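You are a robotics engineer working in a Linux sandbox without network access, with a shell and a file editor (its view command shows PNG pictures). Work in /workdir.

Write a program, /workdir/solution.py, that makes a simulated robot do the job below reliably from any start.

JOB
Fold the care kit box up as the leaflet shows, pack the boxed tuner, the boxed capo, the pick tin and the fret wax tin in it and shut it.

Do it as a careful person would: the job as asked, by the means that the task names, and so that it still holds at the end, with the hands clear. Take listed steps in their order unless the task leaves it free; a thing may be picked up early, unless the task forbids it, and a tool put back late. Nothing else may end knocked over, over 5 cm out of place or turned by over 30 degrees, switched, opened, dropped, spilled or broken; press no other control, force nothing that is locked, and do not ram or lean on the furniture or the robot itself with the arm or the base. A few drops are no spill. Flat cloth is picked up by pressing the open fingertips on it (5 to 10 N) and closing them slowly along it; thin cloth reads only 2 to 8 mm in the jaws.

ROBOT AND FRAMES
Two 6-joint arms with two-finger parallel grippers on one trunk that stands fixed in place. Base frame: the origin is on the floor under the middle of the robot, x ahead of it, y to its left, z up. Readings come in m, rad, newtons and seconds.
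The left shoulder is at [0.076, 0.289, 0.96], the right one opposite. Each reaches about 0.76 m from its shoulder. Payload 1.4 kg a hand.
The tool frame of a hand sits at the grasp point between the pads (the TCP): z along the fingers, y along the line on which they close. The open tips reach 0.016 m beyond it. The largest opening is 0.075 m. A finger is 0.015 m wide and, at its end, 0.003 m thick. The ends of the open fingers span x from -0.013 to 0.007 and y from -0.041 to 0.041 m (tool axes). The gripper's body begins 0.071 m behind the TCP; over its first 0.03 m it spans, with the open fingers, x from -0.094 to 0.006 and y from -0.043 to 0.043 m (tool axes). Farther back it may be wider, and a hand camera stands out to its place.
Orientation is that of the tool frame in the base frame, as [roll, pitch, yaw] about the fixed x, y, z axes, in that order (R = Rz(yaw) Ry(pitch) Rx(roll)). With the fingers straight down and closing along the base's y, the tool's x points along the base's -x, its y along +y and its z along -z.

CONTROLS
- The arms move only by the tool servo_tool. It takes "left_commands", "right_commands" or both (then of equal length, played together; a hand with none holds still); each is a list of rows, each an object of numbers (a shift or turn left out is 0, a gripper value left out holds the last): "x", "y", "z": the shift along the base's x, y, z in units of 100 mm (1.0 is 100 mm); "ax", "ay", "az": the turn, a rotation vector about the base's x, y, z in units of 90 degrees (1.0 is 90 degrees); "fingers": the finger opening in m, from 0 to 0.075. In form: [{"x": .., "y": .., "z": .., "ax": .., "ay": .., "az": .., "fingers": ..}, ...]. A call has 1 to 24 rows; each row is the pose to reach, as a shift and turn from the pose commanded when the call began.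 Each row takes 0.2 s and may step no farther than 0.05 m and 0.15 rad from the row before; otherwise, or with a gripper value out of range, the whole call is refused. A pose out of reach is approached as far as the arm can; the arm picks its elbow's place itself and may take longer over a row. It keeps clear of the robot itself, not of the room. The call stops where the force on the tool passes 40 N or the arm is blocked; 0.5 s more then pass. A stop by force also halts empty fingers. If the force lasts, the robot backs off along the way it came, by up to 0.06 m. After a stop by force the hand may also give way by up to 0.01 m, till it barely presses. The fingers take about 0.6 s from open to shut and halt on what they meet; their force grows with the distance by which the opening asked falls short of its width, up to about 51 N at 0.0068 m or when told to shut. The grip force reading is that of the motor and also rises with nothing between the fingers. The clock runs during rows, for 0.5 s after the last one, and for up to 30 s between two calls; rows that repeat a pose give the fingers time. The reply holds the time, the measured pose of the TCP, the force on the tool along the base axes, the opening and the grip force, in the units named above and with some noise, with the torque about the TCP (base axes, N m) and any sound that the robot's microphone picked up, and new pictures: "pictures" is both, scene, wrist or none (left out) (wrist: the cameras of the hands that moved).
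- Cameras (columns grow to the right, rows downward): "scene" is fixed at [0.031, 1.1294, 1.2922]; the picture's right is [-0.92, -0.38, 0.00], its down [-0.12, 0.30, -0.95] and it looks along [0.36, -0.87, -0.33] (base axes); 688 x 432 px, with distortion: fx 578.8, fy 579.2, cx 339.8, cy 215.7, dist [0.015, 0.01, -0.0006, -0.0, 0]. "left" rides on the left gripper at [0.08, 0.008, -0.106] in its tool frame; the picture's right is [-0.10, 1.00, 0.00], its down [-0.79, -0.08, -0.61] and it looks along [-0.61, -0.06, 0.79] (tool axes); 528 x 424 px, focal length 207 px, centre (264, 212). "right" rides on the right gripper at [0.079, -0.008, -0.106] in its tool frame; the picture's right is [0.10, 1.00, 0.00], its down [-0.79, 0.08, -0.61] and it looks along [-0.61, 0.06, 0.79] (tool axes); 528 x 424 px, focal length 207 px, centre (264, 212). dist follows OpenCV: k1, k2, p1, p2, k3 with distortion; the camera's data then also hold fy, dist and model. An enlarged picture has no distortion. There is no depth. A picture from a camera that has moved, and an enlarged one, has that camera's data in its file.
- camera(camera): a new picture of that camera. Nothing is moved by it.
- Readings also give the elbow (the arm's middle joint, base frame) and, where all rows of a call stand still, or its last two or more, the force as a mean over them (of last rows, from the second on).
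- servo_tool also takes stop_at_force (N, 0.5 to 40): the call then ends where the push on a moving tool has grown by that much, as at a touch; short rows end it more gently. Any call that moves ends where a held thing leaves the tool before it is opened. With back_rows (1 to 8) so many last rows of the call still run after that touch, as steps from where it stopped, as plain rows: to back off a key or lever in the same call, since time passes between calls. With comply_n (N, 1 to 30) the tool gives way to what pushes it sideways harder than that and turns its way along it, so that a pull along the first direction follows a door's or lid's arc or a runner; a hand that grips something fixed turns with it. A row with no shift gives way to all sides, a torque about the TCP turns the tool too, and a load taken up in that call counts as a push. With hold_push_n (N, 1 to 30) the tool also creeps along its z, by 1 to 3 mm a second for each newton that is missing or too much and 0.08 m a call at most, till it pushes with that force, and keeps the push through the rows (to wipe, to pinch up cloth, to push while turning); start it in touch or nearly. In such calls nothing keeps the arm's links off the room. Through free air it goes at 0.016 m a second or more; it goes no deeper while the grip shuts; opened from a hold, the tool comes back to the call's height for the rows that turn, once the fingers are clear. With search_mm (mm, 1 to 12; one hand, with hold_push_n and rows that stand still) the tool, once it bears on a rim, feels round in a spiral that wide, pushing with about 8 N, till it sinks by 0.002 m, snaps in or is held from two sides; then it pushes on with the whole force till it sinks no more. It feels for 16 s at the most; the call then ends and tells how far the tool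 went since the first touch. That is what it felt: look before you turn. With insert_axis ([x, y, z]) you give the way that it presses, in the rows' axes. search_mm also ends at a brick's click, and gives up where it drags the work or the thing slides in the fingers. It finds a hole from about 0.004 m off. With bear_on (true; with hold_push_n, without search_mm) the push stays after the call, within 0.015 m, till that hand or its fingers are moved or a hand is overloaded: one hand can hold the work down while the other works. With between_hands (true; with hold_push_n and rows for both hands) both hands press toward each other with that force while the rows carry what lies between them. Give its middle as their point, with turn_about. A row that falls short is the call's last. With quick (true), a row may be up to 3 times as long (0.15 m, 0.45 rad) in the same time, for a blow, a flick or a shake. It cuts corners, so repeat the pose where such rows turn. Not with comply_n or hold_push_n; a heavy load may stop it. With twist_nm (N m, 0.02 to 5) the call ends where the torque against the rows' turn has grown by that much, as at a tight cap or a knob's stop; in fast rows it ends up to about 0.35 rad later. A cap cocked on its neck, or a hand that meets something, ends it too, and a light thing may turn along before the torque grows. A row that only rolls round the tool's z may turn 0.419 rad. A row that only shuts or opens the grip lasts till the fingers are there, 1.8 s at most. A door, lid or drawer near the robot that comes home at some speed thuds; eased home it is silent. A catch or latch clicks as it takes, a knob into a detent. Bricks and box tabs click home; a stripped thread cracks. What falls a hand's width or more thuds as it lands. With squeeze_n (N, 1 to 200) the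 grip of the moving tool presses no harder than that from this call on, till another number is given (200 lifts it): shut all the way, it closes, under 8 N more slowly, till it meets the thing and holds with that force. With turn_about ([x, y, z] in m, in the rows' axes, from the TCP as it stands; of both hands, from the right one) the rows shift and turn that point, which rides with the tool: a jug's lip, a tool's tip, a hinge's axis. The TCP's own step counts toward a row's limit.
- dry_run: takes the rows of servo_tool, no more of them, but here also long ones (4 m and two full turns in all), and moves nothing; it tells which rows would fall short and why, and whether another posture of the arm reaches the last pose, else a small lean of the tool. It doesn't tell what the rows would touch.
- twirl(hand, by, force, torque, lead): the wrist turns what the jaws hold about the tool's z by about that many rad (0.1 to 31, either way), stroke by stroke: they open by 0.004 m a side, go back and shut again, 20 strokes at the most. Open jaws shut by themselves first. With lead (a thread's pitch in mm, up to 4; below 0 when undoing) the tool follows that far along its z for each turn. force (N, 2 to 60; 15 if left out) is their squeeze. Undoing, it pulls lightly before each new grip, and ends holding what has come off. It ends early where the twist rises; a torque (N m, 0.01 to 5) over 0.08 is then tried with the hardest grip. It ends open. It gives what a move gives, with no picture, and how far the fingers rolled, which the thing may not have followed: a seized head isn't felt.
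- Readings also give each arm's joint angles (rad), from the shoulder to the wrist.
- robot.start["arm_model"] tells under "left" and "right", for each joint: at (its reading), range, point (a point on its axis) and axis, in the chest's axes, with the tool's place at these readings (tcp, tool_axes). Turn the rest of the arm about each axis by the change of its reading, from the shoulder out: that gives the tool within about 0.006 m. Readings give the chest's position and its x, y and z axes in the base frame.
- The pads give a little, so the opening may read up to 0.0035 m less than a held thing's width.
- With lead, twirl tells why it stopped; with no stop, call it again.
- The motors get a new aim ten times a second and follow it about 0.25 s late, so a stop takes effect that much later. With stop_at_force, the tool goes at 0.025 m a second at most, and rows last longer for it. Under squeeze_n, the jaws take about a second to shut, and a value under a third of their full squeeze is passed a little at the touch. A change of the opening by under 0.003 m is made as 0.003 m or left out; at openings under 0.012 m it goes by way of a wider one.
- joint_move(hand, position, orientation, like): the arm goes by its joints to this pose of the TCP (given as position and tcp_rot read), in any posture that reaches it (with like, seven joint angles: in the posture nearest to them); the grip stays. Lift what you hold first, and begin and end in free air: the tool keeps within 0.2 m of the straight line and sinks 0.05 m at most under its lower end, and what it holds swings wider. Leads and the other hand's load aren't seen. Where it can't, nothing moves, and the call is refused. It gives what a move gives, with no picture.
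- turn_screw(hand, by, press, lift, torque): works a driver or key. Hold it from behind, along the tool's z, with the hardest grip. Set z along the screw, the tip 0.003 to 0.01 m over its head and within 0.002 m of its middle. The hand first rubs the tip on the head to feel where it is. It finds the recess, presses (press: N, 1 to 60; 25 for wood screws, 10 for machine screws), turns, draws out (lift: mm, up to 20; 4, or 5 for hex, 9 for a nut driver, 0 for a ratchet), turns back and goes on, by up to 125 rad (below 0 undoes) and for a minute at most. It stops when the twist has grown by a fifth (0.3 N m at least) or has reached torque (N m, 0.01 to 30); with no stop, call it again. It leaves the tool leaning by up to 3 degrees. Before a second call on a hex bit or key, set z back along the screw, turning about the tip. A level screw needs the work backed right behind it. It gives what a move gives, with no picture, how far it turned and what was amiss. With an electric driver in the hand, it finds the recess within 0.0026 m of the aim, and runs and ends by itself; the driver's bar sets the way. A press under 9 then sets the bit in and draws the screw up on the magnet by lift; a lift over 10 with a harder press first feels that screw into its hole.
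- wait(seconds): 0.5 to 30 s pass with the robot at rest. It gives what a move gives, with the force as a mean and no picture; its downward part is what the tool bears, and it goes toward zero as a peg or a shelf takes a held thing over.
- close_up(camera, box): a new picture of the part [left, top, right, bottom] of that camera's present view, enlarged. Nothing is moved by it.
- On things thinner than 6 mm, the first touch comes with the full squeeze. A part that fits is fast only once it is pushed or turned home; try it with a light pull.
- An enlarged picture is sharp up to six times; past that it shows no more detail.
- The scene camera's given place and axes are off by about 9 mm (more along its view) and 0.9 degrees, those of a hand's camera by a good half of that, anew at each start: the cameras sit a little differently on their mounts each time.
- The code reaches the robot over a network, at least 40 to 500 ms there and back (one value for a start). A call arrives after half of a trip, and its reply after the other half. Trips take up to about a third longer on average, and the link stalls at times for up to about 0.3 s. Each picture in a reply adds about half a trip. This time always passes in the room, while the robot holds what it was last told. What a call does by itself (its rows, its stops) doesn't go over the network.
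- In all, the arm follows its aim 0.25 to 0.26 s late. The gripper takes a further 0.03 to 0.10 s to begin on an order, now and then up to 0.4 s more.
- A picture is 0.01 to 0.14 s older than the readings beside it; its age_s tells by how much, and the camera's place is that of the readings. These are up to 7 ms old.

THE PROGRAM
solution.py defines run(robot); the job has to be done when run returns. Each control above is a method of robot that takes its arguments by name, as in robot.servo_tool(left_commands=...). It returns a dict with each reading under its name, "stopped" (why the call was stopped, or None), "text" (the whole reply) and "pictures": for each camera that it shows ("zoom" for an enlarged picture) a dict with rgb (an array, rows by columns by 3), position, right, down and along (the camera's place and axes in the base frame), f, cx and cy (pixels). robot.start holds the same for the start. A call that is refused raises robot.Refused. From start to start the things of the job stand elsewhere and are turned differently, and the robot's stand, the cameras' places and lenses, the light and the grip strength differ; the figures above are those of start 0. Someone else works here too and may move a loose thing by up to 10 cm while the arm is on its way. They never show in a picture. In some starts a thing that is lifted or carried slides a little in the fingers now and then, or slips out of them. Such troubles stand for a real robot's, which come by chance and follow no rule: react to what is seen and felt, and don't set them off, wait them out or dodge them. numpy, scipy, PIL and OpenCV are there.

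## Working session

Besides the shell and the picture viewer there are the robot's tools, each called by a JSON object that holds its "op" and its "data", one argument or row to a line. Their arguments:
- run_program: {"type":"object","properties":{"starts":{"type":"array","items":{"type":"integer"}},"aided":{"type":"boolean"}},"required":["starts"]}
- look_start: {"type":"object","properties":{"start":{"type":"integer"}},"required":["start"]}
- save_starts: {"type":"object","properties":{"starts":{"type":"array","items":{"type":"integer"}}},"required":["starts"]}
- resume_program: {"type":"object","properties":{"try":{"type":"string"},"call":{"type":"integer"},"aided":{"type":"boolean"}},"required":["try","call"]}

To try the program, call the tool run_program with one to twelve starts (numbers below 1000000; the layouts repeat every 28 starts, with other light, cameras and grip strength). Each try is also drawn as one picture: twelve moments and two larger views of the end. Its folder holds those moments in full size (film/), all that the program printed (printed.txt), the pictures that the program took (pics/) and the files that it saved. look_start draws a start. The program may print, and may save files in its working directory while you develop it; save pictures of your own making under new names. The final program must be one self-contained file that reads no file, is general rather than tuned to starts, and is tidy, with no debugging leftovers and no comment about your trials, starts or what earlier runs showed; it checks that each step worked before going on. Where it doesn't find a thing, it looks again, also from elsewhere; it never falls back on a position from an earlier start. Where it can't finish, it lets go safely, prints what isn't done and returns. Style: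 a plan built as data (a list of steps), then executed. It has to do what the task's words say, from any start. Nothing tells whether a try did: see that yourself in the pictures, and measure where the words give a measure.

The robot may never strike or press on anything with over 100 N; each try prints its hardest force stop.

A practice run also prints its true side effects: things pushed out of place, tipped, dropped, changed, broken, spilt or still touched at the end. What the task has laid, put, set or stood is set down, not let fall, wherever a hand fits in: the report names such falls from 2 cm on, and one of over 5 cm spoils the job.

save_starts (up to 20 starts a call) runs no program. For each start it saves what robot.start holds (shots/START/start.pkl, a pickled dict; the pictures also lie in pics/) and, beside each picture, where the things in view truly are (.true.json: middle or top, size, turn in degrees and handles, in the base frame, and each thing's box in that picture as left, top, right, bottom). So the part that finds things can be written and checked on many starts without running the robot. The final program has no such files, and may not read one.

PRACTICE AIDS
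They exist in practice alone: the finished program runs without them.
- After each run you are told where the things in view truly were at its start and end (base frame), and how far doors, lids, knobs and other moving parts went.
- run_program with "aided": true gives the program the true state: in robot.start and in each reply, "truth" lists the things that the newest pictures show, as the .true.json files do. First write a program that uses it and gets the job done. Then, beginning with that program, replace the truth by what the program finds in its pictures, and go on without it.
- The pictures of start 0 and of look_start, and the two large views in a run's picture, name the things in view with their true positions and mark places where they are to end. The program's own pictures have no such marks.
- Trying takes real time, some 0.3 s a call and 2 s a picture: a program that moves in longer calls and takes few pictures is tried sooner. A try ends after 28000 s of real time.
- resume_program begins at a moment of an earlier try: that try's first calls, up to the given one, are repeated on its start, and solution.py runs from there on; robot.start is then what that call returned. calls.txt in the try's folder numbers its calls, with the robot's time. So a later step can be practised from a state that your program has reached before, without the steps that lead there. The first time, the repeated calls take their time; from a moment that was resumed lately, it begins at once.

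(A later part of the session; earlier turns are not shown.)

```bash
cd /workdir && ls && wc -l src/* && cat mk && ls runs | tail -20
```

```text
cal.pkl
dev
fl
lg
lk
log.jsonl
lr
mk
mont.py
pics
runs
shots
show.py
sm
solution.py
src
start0
  109 src/a_math.py
  109 src/b_card.py
  240 src/c_see.py
  165 src/d_rig.py
  220 src/e_job.py
  354 src/f_fold.py
  138 src/g_pack.py
   57 src/h_plan.py
 1392 total
#!/bin/bash
# mk "python line" [try step[:extra python]]...: build the development solution.py; with try and step, the program's state before that step is put in
cd /workdir; cat src/*.py dev/dbg.py > solution.py; echo "$1" >> solution.py; shift
if [ -n "$1" ]; then python3 - "$@" >> solution.py <<'P'
import sys,glob,pickle,base64,zlib
out=[]
for t,k in zip(sys.argv[1::2],sys.argv[2::2]):
    k,_,extra=k.partition(':'); f=glob.glob(f'runs/{t}*/mark_{k}.z')[0]; b=open(f,'rb').read()
    sys.stderr.write(f"resume {f.split('/')[1]} call {pickle.loads(zlib.decompress(b))['n']}\n"); out.append((base64.b64encode(b).decode(),extra))
print('RESUME=',repr(out))
P
fi
106_start5
107_start13
108_start5
109_start5
110_start5
111_start29
111_start31
111_start32
111_start34
111_start37
111_start39
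112_start32
113_start32
114_start28
114_start30
114_start33
114_start35
114_start36
114_start60
115_start60
```

```bash
cd /workdir && cat src/f_fold.py
```

```text
Flap=namedtuple('Flap','width inner crease alongs spots top wanted')
SIDE_ALONGS=[('left',35),('right',-35)]
WING_ALONGS=[('right',-215),('left',-200)]
FLAPS={'N':Flap(0.048,0.021,0.147,SIDE_ALONGS,[('base',x,y) for x in(45,25,0) for y in(-50,50)],135,77),
       'F':Flap(0.048,0.021,0.147,SIDE_ALONGS,[('base',x,y) for x in(-55,-30,0) for y in(-50,50)],140,77),
       'I':Flap(0.0454,0.015,0.16,[('left',-22),('left',22)],[],0,0),
       'NW':Flap(0.04,0.025,0.13,WING_ALONGS,[('L',30,-140),('L',0,-140),('B',0,-115)],156,86),
       'FW':Flap(0.04,0.025,0.13,WING_ALONGS,[('L',-30,-140),('L',0,-140),('B',0,-115)],158,86),
       'LF':Flap(0.04,0.025,0.155,[('right',-10),('right',15)],[('L',0,-150),('L',0,-135)],108,56)}
DWELL=8
STARTED=17
Work=namedtuple('Work','cost hand goals how')
def ranked(job,works):
    return sorted((work._replace(cost=work.cost+job.penalty(work.hand,work.goals[-1])) for work in works),key=lambda work:work.cost)
def cheapest(job,works):
    """The cheapest of the ways to work that its hand can reach."""
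    for work in ranked(job,works):
        if job.reaches(work.hand,*work.goals):
            job.chosen=[(work.hand,work.goals[-1])]
            return work
    raise OutOfReach('it is out of reach')
def holds(job,h,spots,shapes):
    """Ways for a fingertip to press on one of the spots while the card takes these shapes: cost, goal and the pressing arm."""
    s=SIDE[h]; found=[]
    for rank,(name,x,y) in enumerate(spots):
        R,t=job.frames()[name]; point=t+R@vec(x/1000,y/1000,HALF)
        for yaw,lean_x,lean_y in corners((-90,-45,0,45,90),(-20,0,15),(0,15,30,42)):
            goal=tip_goal(point,job.axes(-s*yaw,lean_x,s*lean_y)); body=job.body(h,goal.but(force=-Z*15))
            if job.slack(body)>0 and job.reaches(h,goal.raised(0.05)):
                room=min(card_gap(body.above(point[2]+0.008),frames) for frames in shapes)
                if room>0.004: found.append((rank*4+np.hypot(lean_x,lean_y)/3-min(room,0.012)*1000+job.penalty(h,goal),goal,body))
    return sorted(found,key=lambda hold:hold[0])
def paired(job,works,spots,shapes):
    """The cheapest of the ways to work, with a hold for the other hand that keeps clear of it."""
    options={}; pairs=[]
    for work in ranked(job,works):
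        h=work.hand
        if pairs and work.cost>min(pair[0] for pair in pairs)+12: break
        if not job.reaches(h,*work.goals): continue
        if h not in options: options[h]=holds(job,OTHER[h],spots,shapes)
        swept=[job.body(h,goal) for goal in work.goals]
        for cost,hold,body in options[h]:
            gap=min(map(body.arm_gap,swept))
            if gap>0.032: pairs.append((work.cost+cost+max(0,0.042-gap)*1000,work,hold))
            if gap>0.042: break
    if not pairs: raise OutOfReach('the two hands cannot reach it together')
    _,work,hold=min(pairs,key=lambda pair:pair[0]); job.chosen=[(work.hand,work.goals[-1]),(OTHER[work.hand],hold)]
    return work,hold
def press(rig,h,goal,wanted):
    """Touches down on a goal and presses till the readings tell the wanted force; gives the push that this takes."""
    push=wanted/2; rig.move(**{h:[goal.raised(-0.005),goal.but(force=-Z*push)]},step=0.008)
    for _ in range(2):
        if rig.force(h)<wanted-2: push+=(wanted-rig.force(h))*0.75; rig.move(**{h:goal.but(force=-Z*push)},step=0.008)
    return push
def bear_down(job,h,hold,wanted=27):
    job.travel(h,hold.raised(0.008)); press(job.rig,h,hold,wanted)
def approach(job,h,goal):
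    """Takes a hand to a goal above the box, and makes sure from there that the box has stayed in its place."""
    job.park(OTHER[h]); job.travel(h,goal); job.rig.settle(h,look=True); job.confirm(h)
def stances(job,name,alongs):
    """Ways to stand with the jaws across a flap: cost, hand, place along the crease, the hand's axes and the outer finger."""
    for rank,(h,along) in enumerate(alongs):
        swing=job.swing(name,along)
        for finger in(1,-1):
            across=unit(swing.out*[1,1,0])*finger; upright=np.array([np.cross(across,-Z),across,-Z]).T
            for lean in(0,12,-12,22,-22,32,-32):
                R=turn(swing.out,lean)@upright
                yield rank*2+abs(lean)+np.linalg.norm(rotvec(R@DOWN))*3,h,along,R,finger
def station(job,name):
    """The box's place for work on its near side ('out', wholly on the board) or on its far side ('home', in reach)."""
    board=job.board; x,y,_=board.local(vec(0.402,0.03,0)); y=np.clip(y,-0.06,0.18); x=np.clip(x,-0.115,0.015)
    if name=='out': x=max(x,-0.018)
    return vec(*(board.t+board.R@vec(x,y,0))[:2],board.yaw)
def push_along(job,moved):
    """Slides the blank under a fingertip of each hand; moved tells where a goal on it is to go."""
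    rig=job.rig; paths={}
    def wedging(h,goal):
        """How much harder the fingertip bears down for each newton with which it pushes along the way."""
        down,along=(torques(h,inverse(h,goal.p,goal.R)[0],way,goal.at)/np.sqrt(STIFF) for way in(Z,unit(moved(goal).p-goal.p)))
        return abs(down@along)/(down@down)
    for h,spots in(('right',[('L',0,-200),('L',0,-170),('L',0,-140)]),('left',[('base',0,y) for y in(25,0,-25)])):
        others=[job.body(OTHER[h],path[2]) for path in paths.values()]
        works=[Work(cost+12*wedging(h,goal),h,[moved(goal).raised(0.06),moved(goal)],goal) for cost,goal,body in holds(job,h,spots,[job.frames()]) if all(body.arm_gap(other)>0.04 for other in others)]
        a=cheapest(job,works).how; b=moved(a); b=b.shifted(X*0.006*np.tanh((b.p-a.p)[0]/0.005)); pull=(b.p-a.p)*min(3.5/np.linalg.norm(b.p-a.p),350)
        paths[h]=[a.raised(0.008),a.raised(-0.005),a.but(force=-Z*9),a.but(force=pull-Z*9),b.but(force=pull-Z*9)]
    approach(job,'left',paths['left'][0].raised(0.04)); job.travel('right',paths['right'][0]); job.travel('left',paths['left'][0])
    rig.move(**{h:path[1:] for h,path in paths.items()},step=0.01,hold=0)
    rig.follow(limit=32,loose=Z,**{h:path[-1] for h,path in paths.items()})
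    rig.move(**{h:[Goal(*rig.pose(h),0).raised(height) for height in(0.004,0.045)] for h in paths},step=0.02)
def drag(job,moved):
    """Takes the box by its locked front wall and draws it along; moved tells where a goal on it is to go."""
    rig=job.rig; grips=[(cost,h,tip_goal(job.at(along,72,32),R,0.036)) for cost,h,along,R,_ in stances(job,'W',[('left',0),('right',0)])]
    works=[Work(cost,h,[grip.raised(0.06),grip,moved(grip),moved(grip).raised(0.06)],None) for cost,h,grip in grips if card_gap(job.body(h,grip).balls,job.frames())>0.003]
    _,h,(above,grip,end,clear),_=cheapest(job,works)
    approach(job,h,above); rig.move(**{h:grip},step=0.02,hold=0); rig.move(**{h:grip.but(opening=0.0)},squeeze=12,hold=5)
    rig.move(**{h:end.raised(0.002).but(opening=0.0)},step=0.015); rig.settle(h); rig.move(**{h:[end]*4+[clear]},step=0.02,squeeze=200)
def keep_station(job,name):
    """Brings the box to a station unless it lies there already, or no hand can get at it."""
    for _ in range(3):
        x,y,yaw=target=station(job,name); twist=turn(Z,yaw-job.place[2])
        if np.all(np.abs(job.place-target)<(0.012,0.022,5.5)): return
        try: (drag if job.angles['W']>78 else push_along)(job,lambda goal:goal.but(p=vec(x,y,job.t[2])+twist@(goal.p-job.t),R=twist@goal.R))
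        except OutOfReach: return
        job.put_box(*target); job.inspect()
def rock(job,name):
    """Lifts a low flap: one finger bears on the card, the other grips the flap's edge, and the hand rocks."""
    rig=job.rig; width,inner=FLAPS[name][:2]; rest=max(0,job.angles[name]); span=inner+width*cos(rest); wide=min(OPEN,span+0.009)
    def stand(along,R,finger,tilt,opening,push=0):
        swing=job.swing(name,along)
        return tip_goal(swing.origin-swing.out*inner+Z*HALF,turn(swing.axis,tilt)@R,opening,-finger,-Z*push)
    def clear(h,goal): return card_gap(job.body(h,goal).above(BOARD_Z+0.03),job.frames())>-0.009
    works=[]
    for (cost,h,*how),top in itertools.product(stances(job,name,FLAPS[name].alongs),vec(27,30,34)+5*(name=='I')):
        start,end=stand(*how,-2.5,wide),stand(*how,top,span-0.01)
        works.append(Work(cost-top*1.5+1000*overreach(h,end,0.045),h,[start.raised(0.06),start,end],(how,top)))
    _,h,goals,(how,top)=cheapest(job,[work for work in works if all(clear(work.hand,goal) for goal in work.goals)])
    approach(job,h,goals[0]); approach(job,h,stand(*how,-2.5,wide).raised(0.01+width*sin(rest))); both=finger_end(how[1],0.025,-how[2]); path=[]
    job.expect((name,),{name:rest/2+20}); rig.move(**{h:stand(*how,-2.5,wide).raised(0.004)}); rig.settle(h); push=press(rig,h,stand(*how,-2.5,wide).but(at=both),29)
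    rig.move(**{h:stand(*how,-2.5,span,push).but(at=both,opening=span-0.012)},squeeze=22,hold=3)
    for tilt in np.linspace(0,top,6)[1:]:
        rise=(width*sin(rest+3)+inner*sin(tilt))/width; gap=inner*cos(tilt)+width*np.sqrt(max(0,1-rise**2))-0.003
        path.append(stand(*how,tilt,gap,push).but(opening=gap-0.009))
    rig.move(**{h:path},hold=8); freeing=[stand(*how,top,opening,push*0.55) for opening in np.linspace(gap,OPEN,4)]
    rig.move(**{h:[*freeing,freeing[-1].raised(0.003),stand(*how,0,OPEN).raised(0.06)]},squeeze=200)
    job.inspect()
def pry(job,name):
    """Starts a flat flap on its crease, so that a finger can get at its edge."""
    if job.angles[name]<STARTED: rock(job,name)
    return job.angles[name]>=STARTED
def push_over(job,name,top):
    """Pushes a started flap over its crease to an angle while the other hand holds the card down."""
    rig=job.rig; width,_,crease,alongs,spots,_,wanted=FLAPS[name]; rest=job.angles[name]
    def route(along,R,finger):
        swing=job.swing(name,along); R=turn(swing.axis,-7)@R; radius=width-0.012
        def on_edge(a):
            force=swing.way(a)*(0.019*crease*(a-rest/2)/width+0.3)-swing.ray(a)*np.interp(a,(35,60),(7,0))
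            return tip_goal(swing.back(a,width)-Z*min(0.012,width*sin(rest)-0.002),R,0.06,finger,force)
        def on_face(a): return tip_goal(swing.back(a,radius),R,0.06,finger,swing.way(a)*(0.013*crease*a/radius)+swing.ray(a)*np.interp(a,(100,150),(0,3.5)))
        beside=on_edge(rest).eased().shifted(swing.out*0.012)
        return [beside.raised(0.035),beside]+[on_edge(a) for a in np.linspace(rest,85,8)]+[on_face(a) for a in np.linspace(95,top,6)]
    works=[Work(cost,h,[path[0].raised(0.03),path[1],path[9],path[12],path[-1]],how) for cost,h,*how in stances(job,name,alongs) for path in[route(*how)]]
    (_,h,goals,how),hold=paired(job,works,spots,[job.frames(**{name:a}) for a in(rest,90,top)])
    approach(job,h,goals[1].raised(0.045)); path=route(*how); bear_down(job,OTHER[h],hold); rig.move(**{h:path[0]},hold=0); rig.settle(h)
    job.expect((name,),{name:wanted+4}); rig.move(**{h:path[1:10]},step=0.008,hold=0)
    if all(rig.follow(within=0.005,**{h:goal}) for goal in path[10:-1]): rig.follow(within=0.005,**{h:path[-1]}); rig.wait(DWELL)
    rig.move(**{h:[goal.eased() for goal in path[:-8:-1]]+[path[-7].raised(0.04)]})
    job.park(OTHER[h]); job.inspect()
def fold_over(job,name):
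    """Folds a flap so far that it stays up; a second stroke goes farther if it has sprung back too much."""
    flap=FLAPS[name]
    for extra in(0,7):
        if job.angles[name]>=flap.wanted: break
        if job.angles[name]<(30 if extra else STARTED-4): rock(job,name)
        if job.angles[name]<STARTED-4: return False
        push_over(job,name,flap.top+extra*(job.angles[name]>45))
    return job.angles[name]>flap.wanted-6
class Contact:
    """A spot on the card that a fingertip pushes one way with some force, and the card's shape at that moment."""
    def __init__(self,point,way,push,frames): self.point,self.way,self.push,self.frames=point,way,push,frames
    def leading(self,R,opening,finger,up=0.0):
        """The spot of the finger, so far above its end, that goes first; finger 0 stands for the closed pair."""
        u=np.tanh(5*self.way@R); back,thick=0.011+0.77*up,0.003+0.21*up
        return vec((0.005-back)/2+u[0]*(0.005+back)/2,finger*(opening+thick)/2+u[1]*thick*(1-abs(finger)/2),TIP-up)
    def goal(self,R,opening,finger):
        at=self.leading(R,opening,finger)
        return Goal(self.point-R@at,R,opening,self.way*self.push,at)
    def usable(self,job,h,name,R,opening,finger):
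        """Whether the fingertip, and nothing else of the arm, would touch the card."""
        if (self.leading(R,opening,finger)-self.leading(R,opening,finger,0.03))@(self.way@R)<-0.0015: return False
        body=job.body(h,self.goal(R,opening,finger)); n=len(FINGER)
        idle=np.delete(body.balls,np.arange(n*(finger<0),n*(1+(finger<=0))),0)
        return job.slack(body)>0 and card_gap(body.balls,self.frames,[name])>0.003 and card_gap(idle,{name:self.frames[name]})>0.005
def search_axes(h,usable,stages):
    """The cost and the hand's axes at each stage of a stroke, with the least leaning and turning; None if there are none."""
    grid=corners(np.arange(-135,136,22.5),(-30,-20,-10,0,10,20),SIDE[h]*vec(-10,0,10,20,30,40))
    axes=np.array([hand_axes(*g) for g in grid]); lean=np.hypot(grid[:,1],grid[:,2])/2/stages
    turns=np.degrees(np.arccos(np.clip((np.einsum('aij,bij->ab',axes,axes)-1)/2,-1,1)))
    queue=sorted((cost,(i,)) for i,cost in enumerate(lean)); seen=set()
    while queue:
        cost,route=heapq.heappop(queue); k,i=len(route)-1,route[-1]
        if (k,i) in seen: continue
        seen.add((k,i))
        if not usable(k,axes[i]): continue
        if k==stages-1: return cost,axes[list(route)]
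        for j in np.flatnonzero(turns[i]<33):
            if (k+1,j) not in seen: heapq.heappush(queue,(cost+lean[j]+turns[i,j]**2/400,route+(j,)))
    return None
def fold_ear(job,name):
    """Sweeps an ear round with a fingertip while the other hand holds the card down."""
    rig=job.rig; side=name[0]; rest=job.angles[name]; sx,sy=np.sign(PANELS[name].outline[0,:2]); radius,top=0.042,135
    if rest>78: return True
    def contact(a,off=0.0):
        frames=job.frames(**{name:a,side:np.interp(a,(60,130),(88,78))}); swing=Swing(frames,name,sx*104)
        return Contact(swing.back(a,radius)-swing.way(a)*off,swing.way(a),0 if off else 0.001*(a-rest)/radius+0.5,frames)
    def beside(R,_,finger): return contact(rest,0.012+0.046*cos(job.angles[side])).goal(R,0.06*abs(finger),finger)
    keys=np.linspace(rest,top,6); contacts=[contact(a) for a in keys]; works=[]
    for h,how in itertools.product(SIDE,((0,0),(0.034,1),(0.034,-1))):
        found=search_axes(h,lambda k,R:contacts[k].usable(job,h,name,R,*how) and (k or job.reaches(h,beside(R,*how))),len(keys))
        if found:
            goals=[c.goal(R,*how) for c,R in zip(contacts,found[1])]
            works.append(Work((SIDE[h]!=sy)*10+found[0],h,[goals[0].raised(0.06),*goals],(found[1],*how)))
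    spots=[('L',-20,-170),('L',-20,-240)] if sy>0 else [('W',-20,105),('L',-20,-250),('LF',-20,-290)]
    (_,h,_,(axes,*how)),hold=paired(job,works,spots,[job.frames(**{name:a}) for a in(rest,90,top)])
    between=Slerp(keys,Rotation.from_matrix(axes))
    def goal(a,off=0.0): return contact(a,off).goal(between(a).as_matrix(),*how)
    approach(job,h,beside(axes[0],*how).raised(0.05)); bear_down(job,OTHER[h],hold)
    stroke=[beside(axes[0],*how),goal(rest,0.012)]+[goal(a) for a in np.linspace(rest,top,16)]
    job.expect((side,name),{name:82,side:70}); rig.move(**{h:stroke},step=0.012,hold=0); rig.wait(DWELL)
    back=[goal(a,0.006) for a in np.linspace(top,max(rest,top/2),5)]; rig.move(**{h:back+[back[-1].raised(0.07)]})
    job.park(OTHER[h]); job.inspect()
    return job.angles[name]>78
def set_upright(job,name):
    """Closes the jaws over a side wall, which stands it up straight."""
    rig=job.rig
    if job.angles[name]>78: return True
    def stand(along,R,opening,out=0.0):
        swing=job.swing(name,along)
        return tip_goal(swing.origin+swing.out*out+Z*0.012,turn(swing.axis,3)@R,opening)
    works=[Work(cost,h,[stand(*how,0.05,0.01).raised(0.06),stand(*how,0.05)],how) for cost,h,*how,_ in stances(job,name,[('left',15),('right',-15)])]
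    _,h,goals,how=cheapest(job,[work for work in works if card_gap(job.body(work.hand,work.goals[1]).balls,job.frames(),[name])>0.003])
    approach(job,h,goals[0]); job.expect((name,),{name:79})
    rig.move(**{h:stand(*how,0.05,0.01)},step=0.02,hold=0); rig.move(**{h:[stand(*how,0.03)]+[stand(*how,0.004)]*2},squeeze=22,hold=3); rig.wait(DWELL)
    rig.move(**{h:[stand(*how,0.04)]*3+[stand(*how,0.04).raised(0.08)]},squeeze=200)
    job.inspect()
    return job.angles[name]>69
CURL=[(0,12,12,5,36),(0,18,18,4,28),(2,22,30,4,22),(4,23,44,4,20)]
RISE=[(6,23,58,4,20),(22,23,56,4,19),(40,22,54,3,15),(58,22,52,3,10),(72,22,55,3,6),(80,16,61,3,3),(85,12,71,4,0),(87,10,86,4,0)]
TUCK=[(89,11,96,5,-7),(90,12,104,5,-12),(91,12,117,5,-14),(91,12,120,5,-20,-25),(91,12,120,5,-25,-48),
      *((91,12,120,5,-28,-68,0.013*k) for k in range(6)),(91,12,122,5,-28,-58,0.065),(91,12,129,5,-28,-60,0.065)]
LAND=[(79,56,-61,3.7,4),(79,54,-62,3.7,7),(79,54,-66,3,12)]
LOCK=[(78,54,-71,2,16),(77,53,-76,1,19),(76,52,-80,0,22),(75,50,-83,0,25),(74,49,-85,0,28),(73,48,-86,0,31),(73,48,-86,0,34)]
LEADS=(0,4,8)
def roll_front(job):
    """Rolls the front wall up and over the ears with one finger; the other finger then presses its tabs home."""
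    rig=job.rig; h='left'; ahead=job.R[:,1]; now=[job.angles[name] for name in'WTI']; sides={name:job.angles[name] for name in('F','N','FF','NF')}
    if now[0]>78: return True
    def on_inner(wall,top,inner,push,lean,yaw=0,opening=0.0):
        """The leading finger on the inner wall's back at these angles."""
        swing=job.swing('I',-20,W=wall,T=top,I=inner); slope=wall+top+inner
        inset=0.012+np.interp(now[2],(18,42),(0.001,0.011))*np.interp(wall,(40,74),(now[0]<8,0))
        point=swing.back(inner,0.0454)-swing.ray(inner+max(0,72-slope))*inset; point[2]=max(point[2],BOARD_Z+0.007)
        R=turn(Z,yaw)@job.axes(0,0,lean); at=vec(0.005,-opening/2-0.003*(slope<190),TIP)
        return Goal(point-R@at,R,opening,swing.way(inner+max(0,55-slope))*push,at)
    def on_top(y,z,yaw,out,down):
        """The other finger on the wall's top."""
        R=turn(Z,yaw)@job.axes(0,0,-28); at=vec(-0.003,0.0325,TIP)
        return Goal(job.at(37,y,z)-R@at,R,0.065,ahead*out-Z*down,at)
    def further(wall,top,inner,*more):
        """A goal of the stroke, bent on where the creases have set already, but not down into the ears."""
        wall=max(wall,now[0]); spring=12+(wall-now[0])/2 if now[0]>8 else min(47,top+inner-24)
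        return on_inner(wall,top,max(inner,min(now[1]+now[2]+spring,np.interp(wall,(58,72,90),(172,186,215))-wall)-top),*more)
    def is_over(): return rig.heard.count('click')>1 or rig.tip(h,1)[2]<job.t[2]+0.038
    def strokes():
        curl=[on_inner(0,0,0,0,40).shifted(ahead*d) for d in(0.014,-0.008)]+[further(*key) for key in CURL]
        if now[0]>8: curl=[on_inner(*now,0,15).shifted(-job.swing('I',0).way(now[2])*d) for d in(0.02,0)]
        return curl,[further(*key) for key in RISE if key[0]>now[0]-20],[further(*key) for key in TUCK]
    curl,rise,tuck=strokes()
    hold=paired(job,[Work(0,h,[curl[0].raised(0.05),curl[0],*rise],None)],[('base',x,y) for y in(-20,-35,-50) for x in(0,20,-20)],[job.frames()])[1]
    later=paired(job,[Work(0,h,[*tuck,on_top(*LOCK[-1])],None)],[('L',-20,-170),('L',-20,-240)],[job.frames()])[1]
    approach(job,h,curl[0].raised(0.05)); curl,rise,tuck=strokes(); bear_down(job,'right',hold)
    sprung=[dict(zip('WTI',angles),**sides) for angles in((53,3,48),(52,30,80),(46,1,72),(20,30,80),(20,5,45),now)]
    job.expect(('W','I'),*sprung,LOCKED); rig.move(left=curl,step=0.01,hold=0); rising=all(rig.follow(left=goal) for goal in rise)
    rig.move(right=hold.backed(0.09)); bear_down(job,'right',later,20); rig.heard=''
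    job.track(W=88,T=max(10,now[1]),I=90,F=83,N=83)
    if rising and all(rig.follow(left=goal,limit=27) for goal in strokes()[2]):
        job.expect(('W','I'),*sprung[1:],sprung[0],LOCKED)
        for extra in LEADS:
            job.track(W=90,T=15 if extra==LEADS[0] else 40,I=128,F=88,N=88)
            for key in LAND: rig.follow(left=on_top(*key),limit=33,loose=X+Z)
            for y,z,yaw,out,down in LOCK:
                if is_over() or not rig.follow(left=on_top(y,z,yaw-extra,out,down),limit=33,loose=X+Z): break
            if is_over(): break
            rig.move(left=[rig.goal[h].eased(),on_top(*LAND[0]).raised(0.003)],step=0.008)
        rig.wait(2); rig.move(left=[goal.raised(0.004) for goal in strokes()[2][:-3:-1]],step=0.008,hold=0)
    rig.move(left=rig.goal[h].raised(0.07),step=0.02)
    if 'click' in rig.heard: job.expect(('W','I'),LOCKED,*sprung)
    job.park('right'); job.inspect()
    return job.angles['W']>78
def start_back(job):
    """Pinches a wing lightly and lifts the lid by it, which breaks the back wall's crease."""
    rig=job.rig; h='right'; top=55; rest=job.angles['B']
    if rest>14: return True
    if not all(fold_ear(job,name) for name in('FB','NB')): return False
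    def pinch(name,finger,lean,back,opening=0.0):
        R,t=job.frames(B=back)[name]; outward=PANELS[name].outward; point=t+R@(outward*0.11+vec(0,-0.232,0))
        across=R[:,2]*finger*outward[0]; fingers=turn(job.R[:,0],-lean-back*0.55)@-Z; fingers=unit(fingers-across*(fingers@across))
        return Goal(point-fingers*0.004,np.array([np.cross(across,fingers),across,fingers]).T,opening)
    works=[Work(abs(how[2]+10)+(how[0]=='FW')*3,h,[pinch(*how,rest,0.03).backed(0.05),pinch(*how,rest,0.03),pinch(*how,top,0.03)],how) for how in itertools.product(('NW','FW'),(1,-1),(-10,-20,0))]
    works=[work for work in works if all(card_gap(job.body(h,goal).balls,job.frames(B=a),[work.how[0]])>0.003 for goal,a in zip(work.goals[1:],(rest,top)))]
    (_,_,goals,how),hold=paired(job,works,[('base',0,-10),('base',0,20)],[job.frames()])
    approach(job,h,goals[0]); bear_down(job,'left',hold,15); job.expect(('B','L'),{'B':20},{'B':rest,'L':22})
    rig.move(right=pinch(*how,rest,0.03),step=0.02); rig.move(right=pinch(*how,rest),squeeze=8,hold=6)
    rig.move(right=[pinch(*how,a) for a in np.linspace(rest,top,8)],step=0.02); rig.wait(DWELL)
    rig.move(right=[pinch(*how,a) for a in np.linspace(top,top*0.45,4)],step=0.02); free=pinch(*how,top*0.45,0.03)
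    rig.move(right=[free]*4+[free.backed(0.06)],squeeze=200)
    job.park('left'); job.inspect()
    return job.angles['B']>14
def behind_lid(job,back,lid,push,radius=0.143):
    """The goal at which the right hand's closed fingers push the lid's outer face."""
    slope=back+lid; swing=job.swing('L',0,B=back,L=lid); lean=np.interp(slope,(25,60,90,130,159),(42,32,22,22,33))
    point=swing.back(lid,radius)-swing.ray(lid+max(0,100-lean-slope))*0.016; R=job.axes(0,0,-lean); at=vec(-0.003,0.003*(slope<170),TIP)
    return Goal(point-R@at,R,0.0,swing.way(lid)*push,at)
def raise_back(job):
    """Pushes the lid up from behind till the back wall stands, and lets it spring back half way."""
    rig=job.rig; back,lid=job.angles['B'],job.angles['L']
    if back>36: return True
    hold=paired(job,[Work(0,'right',[behind_lid(job,a,lid,0) for a in(back,60,90)],None)],[('base',0,-10),('base',0,20),('base',0,40)],[job.frames(),job.frames(B=92),job.frames(B=92,L=lid+15)])[1]
    approach(job,'right',behind_lid(job,back-8,lid,0).backed(0.045).raised(0.05)); bear_down(job,'left',hold,15); job.expect(('B',),{'B':45})
    start=behind_lid(job,back-8,lid,0); path=[behind_lid(job,a,lid+8,1.5) for a in np.linspace(back,90,8)]
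    rig.move(right=[start.backed(0.045),start]+path,step=0.02); rig.follow(right=path[-1]); rig.wait(DWELL)
    away=[behind_lid(job,a,lid,0) for a in np.linspace(90,42,5)]; rig.move(right=away+[away[-1].backed(0.06)],step=0.02)
    job.park('right'); job.park('left'); job.inspect()
    return job.angles['B']>36
SHUT={'B':88,'L':93,'LF':87}
LOWER=[(80,12,2,0.12),(90,15,2,0.11),(90,30,2,0.1),(90,45,2,0.09),(90,58,2,0.085),(90,66,2,0.085)]
BEND=[(67,65),(66,80),(66,95),(66,108),(72,108),(78,104)]
PRESS=[(81,25),(85,8),(89,-8),(92,-10)]
def shut(job):
    """Lowers the lid, bends its flap in behind the front wall and presses it home; a finger keeps the box from sliding."""
    rig=job.rig; back,lid,rest=(job.angles[name] for name in SHUT); ahead=job.R[:,1]
    def is_shut(): return job.angles['B']>77 and job.angles['B']+job.angles['L']>162
    if is_shut(): return True
    def stop(s,height,push=0.0,gap=0.0):
        """Closed fingers against the front wall (s is 1) or the back wall (-1)."""
        R=job.axes(0,0,38*s); at=vec(-0.003,-s*0.003,TIP)
        return Goal(job.at(0,s*(78+gap),height)-R@at,R,0.0,-s*ahead*push,at)
    def astride(lid,lean,opening,down,push=0.0):
        """One finger on the lid near its front, the other out over the flap."""
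        R=job.axes(0,0,lean); at=vec(-0.003,-opening/2,TIP)
        return Goal(job.swing('L',0,B=90).back(lid,0.121)-R@at,R,opening,-Z*down-ahead*push,at)
    def cage(lid,flap,opening=None):
        """Astride with the other finger on the flap's face, or farther out on that line."""
        span=job.swing('L',0,B=90).back(lid,0.121)-job.swing('LF',0,B=90,L=lid).back(flap,0.024)
        return astride(lid,np.degrees(np.arcsin(unit(span)[2])),opening or np.linalg.norm(span),1.5,max(0,flap-rest)*0.1)
    def reached(goal): return rig.follow(left=goal,right=stop(-1,38,max(1,-goal.force@ahead))) and np.linalg.norm(rig.miss('left'))<0.014
    approach(job,'left',stop(1,60,gap=25)); rig.move(left=[stop(1,22,gap=15),stop(1,22,gap=2)],step=0.02)
    keys=[(a,lid+4,1.5,0.143) for a in np.linspace(back,70,3) if lid<10]+LOWER
    start=behind_lid(job,back-8,lid,0,0.143 if lid<10 else 0.1); job.travel('right',start.backed(0.045).raised(0.05))
    sprung=[dict(zip(SHUT,angles)) for angles in((44,50,rest),(48,30,rest),(44,50,10),(81,61,0),(back,lid,rest))]; job.expect(tuple(SHUT),*sprung,SHUT)
    rig.move(right=[start.backed(0.045),start]+[behind_lid(job,*key) for key in keys if key[0]+key[1]>back+lid],step=0.015)
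    rig.follow(left=stop(1,22,1,gap=2),right=behind_lid(job,90,69,2,0.085)); job.expect(('L',),{'B':89,'L':68},{})
    beside=astride(69,20,OPEN,0).shifted(Z*0.026+ahead*0.055); first=max(10,rest-20)
    rig.move(left=[stop(1,22,gap=15).backed(0.05),beside],step=0.02,hold=2,look=True); job.measure([rig.view('left')]); job.expect(tuple(SHUT),*sprung,SHUT)
    rig.move(left=[astride(69,20,OPEN,0).raised(0.026),astride(68,20,OPEN,1)],step=0.01)
    rig.move(right=[rig.goal['right'].backed(0.04),stop(-1,90,gap=30),stop(-1,38,gap=20),stop(-1,38,gap=3)],step=0.02); rig.follow(right=stop(-1,38,1))
    rig.move(left=[cage(68,first,opening) for opening in(OPEN,0.065,0.055,None)]+[cage(67,a) for a in np.linspace(first,60,3)],step=0.01)
    home=all(reached(cage(*key)) for key in BEND) and all(reached(astride(*key,0.03,3)) for key in PRESS)
    if home: job.expect(tuple(SHUT),SHUT,*sprung); rig.wait(DWELL)
    else: rig.move(left=Goal(*rig.pose('left'),OPEN))
    rig.move(right=[stop(-1,38,gap=20),stop(-1,100,gap=50),stop(-1,130,gap=140)],step=0.02)
    rig.move(left=[rig.goal['left'].raised(0.008),rig.goal['left'].raised(0.04),beside],step=0.01,hold=4,look=True)
    if not (job.measure([rig.view('left')]) and home and is_shut()):
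        job.expect(tuple(SHUT),{name:job.angles[name] for name in SHUT},*sprung,SHUT); job.inspect()
    return is_shut()
```

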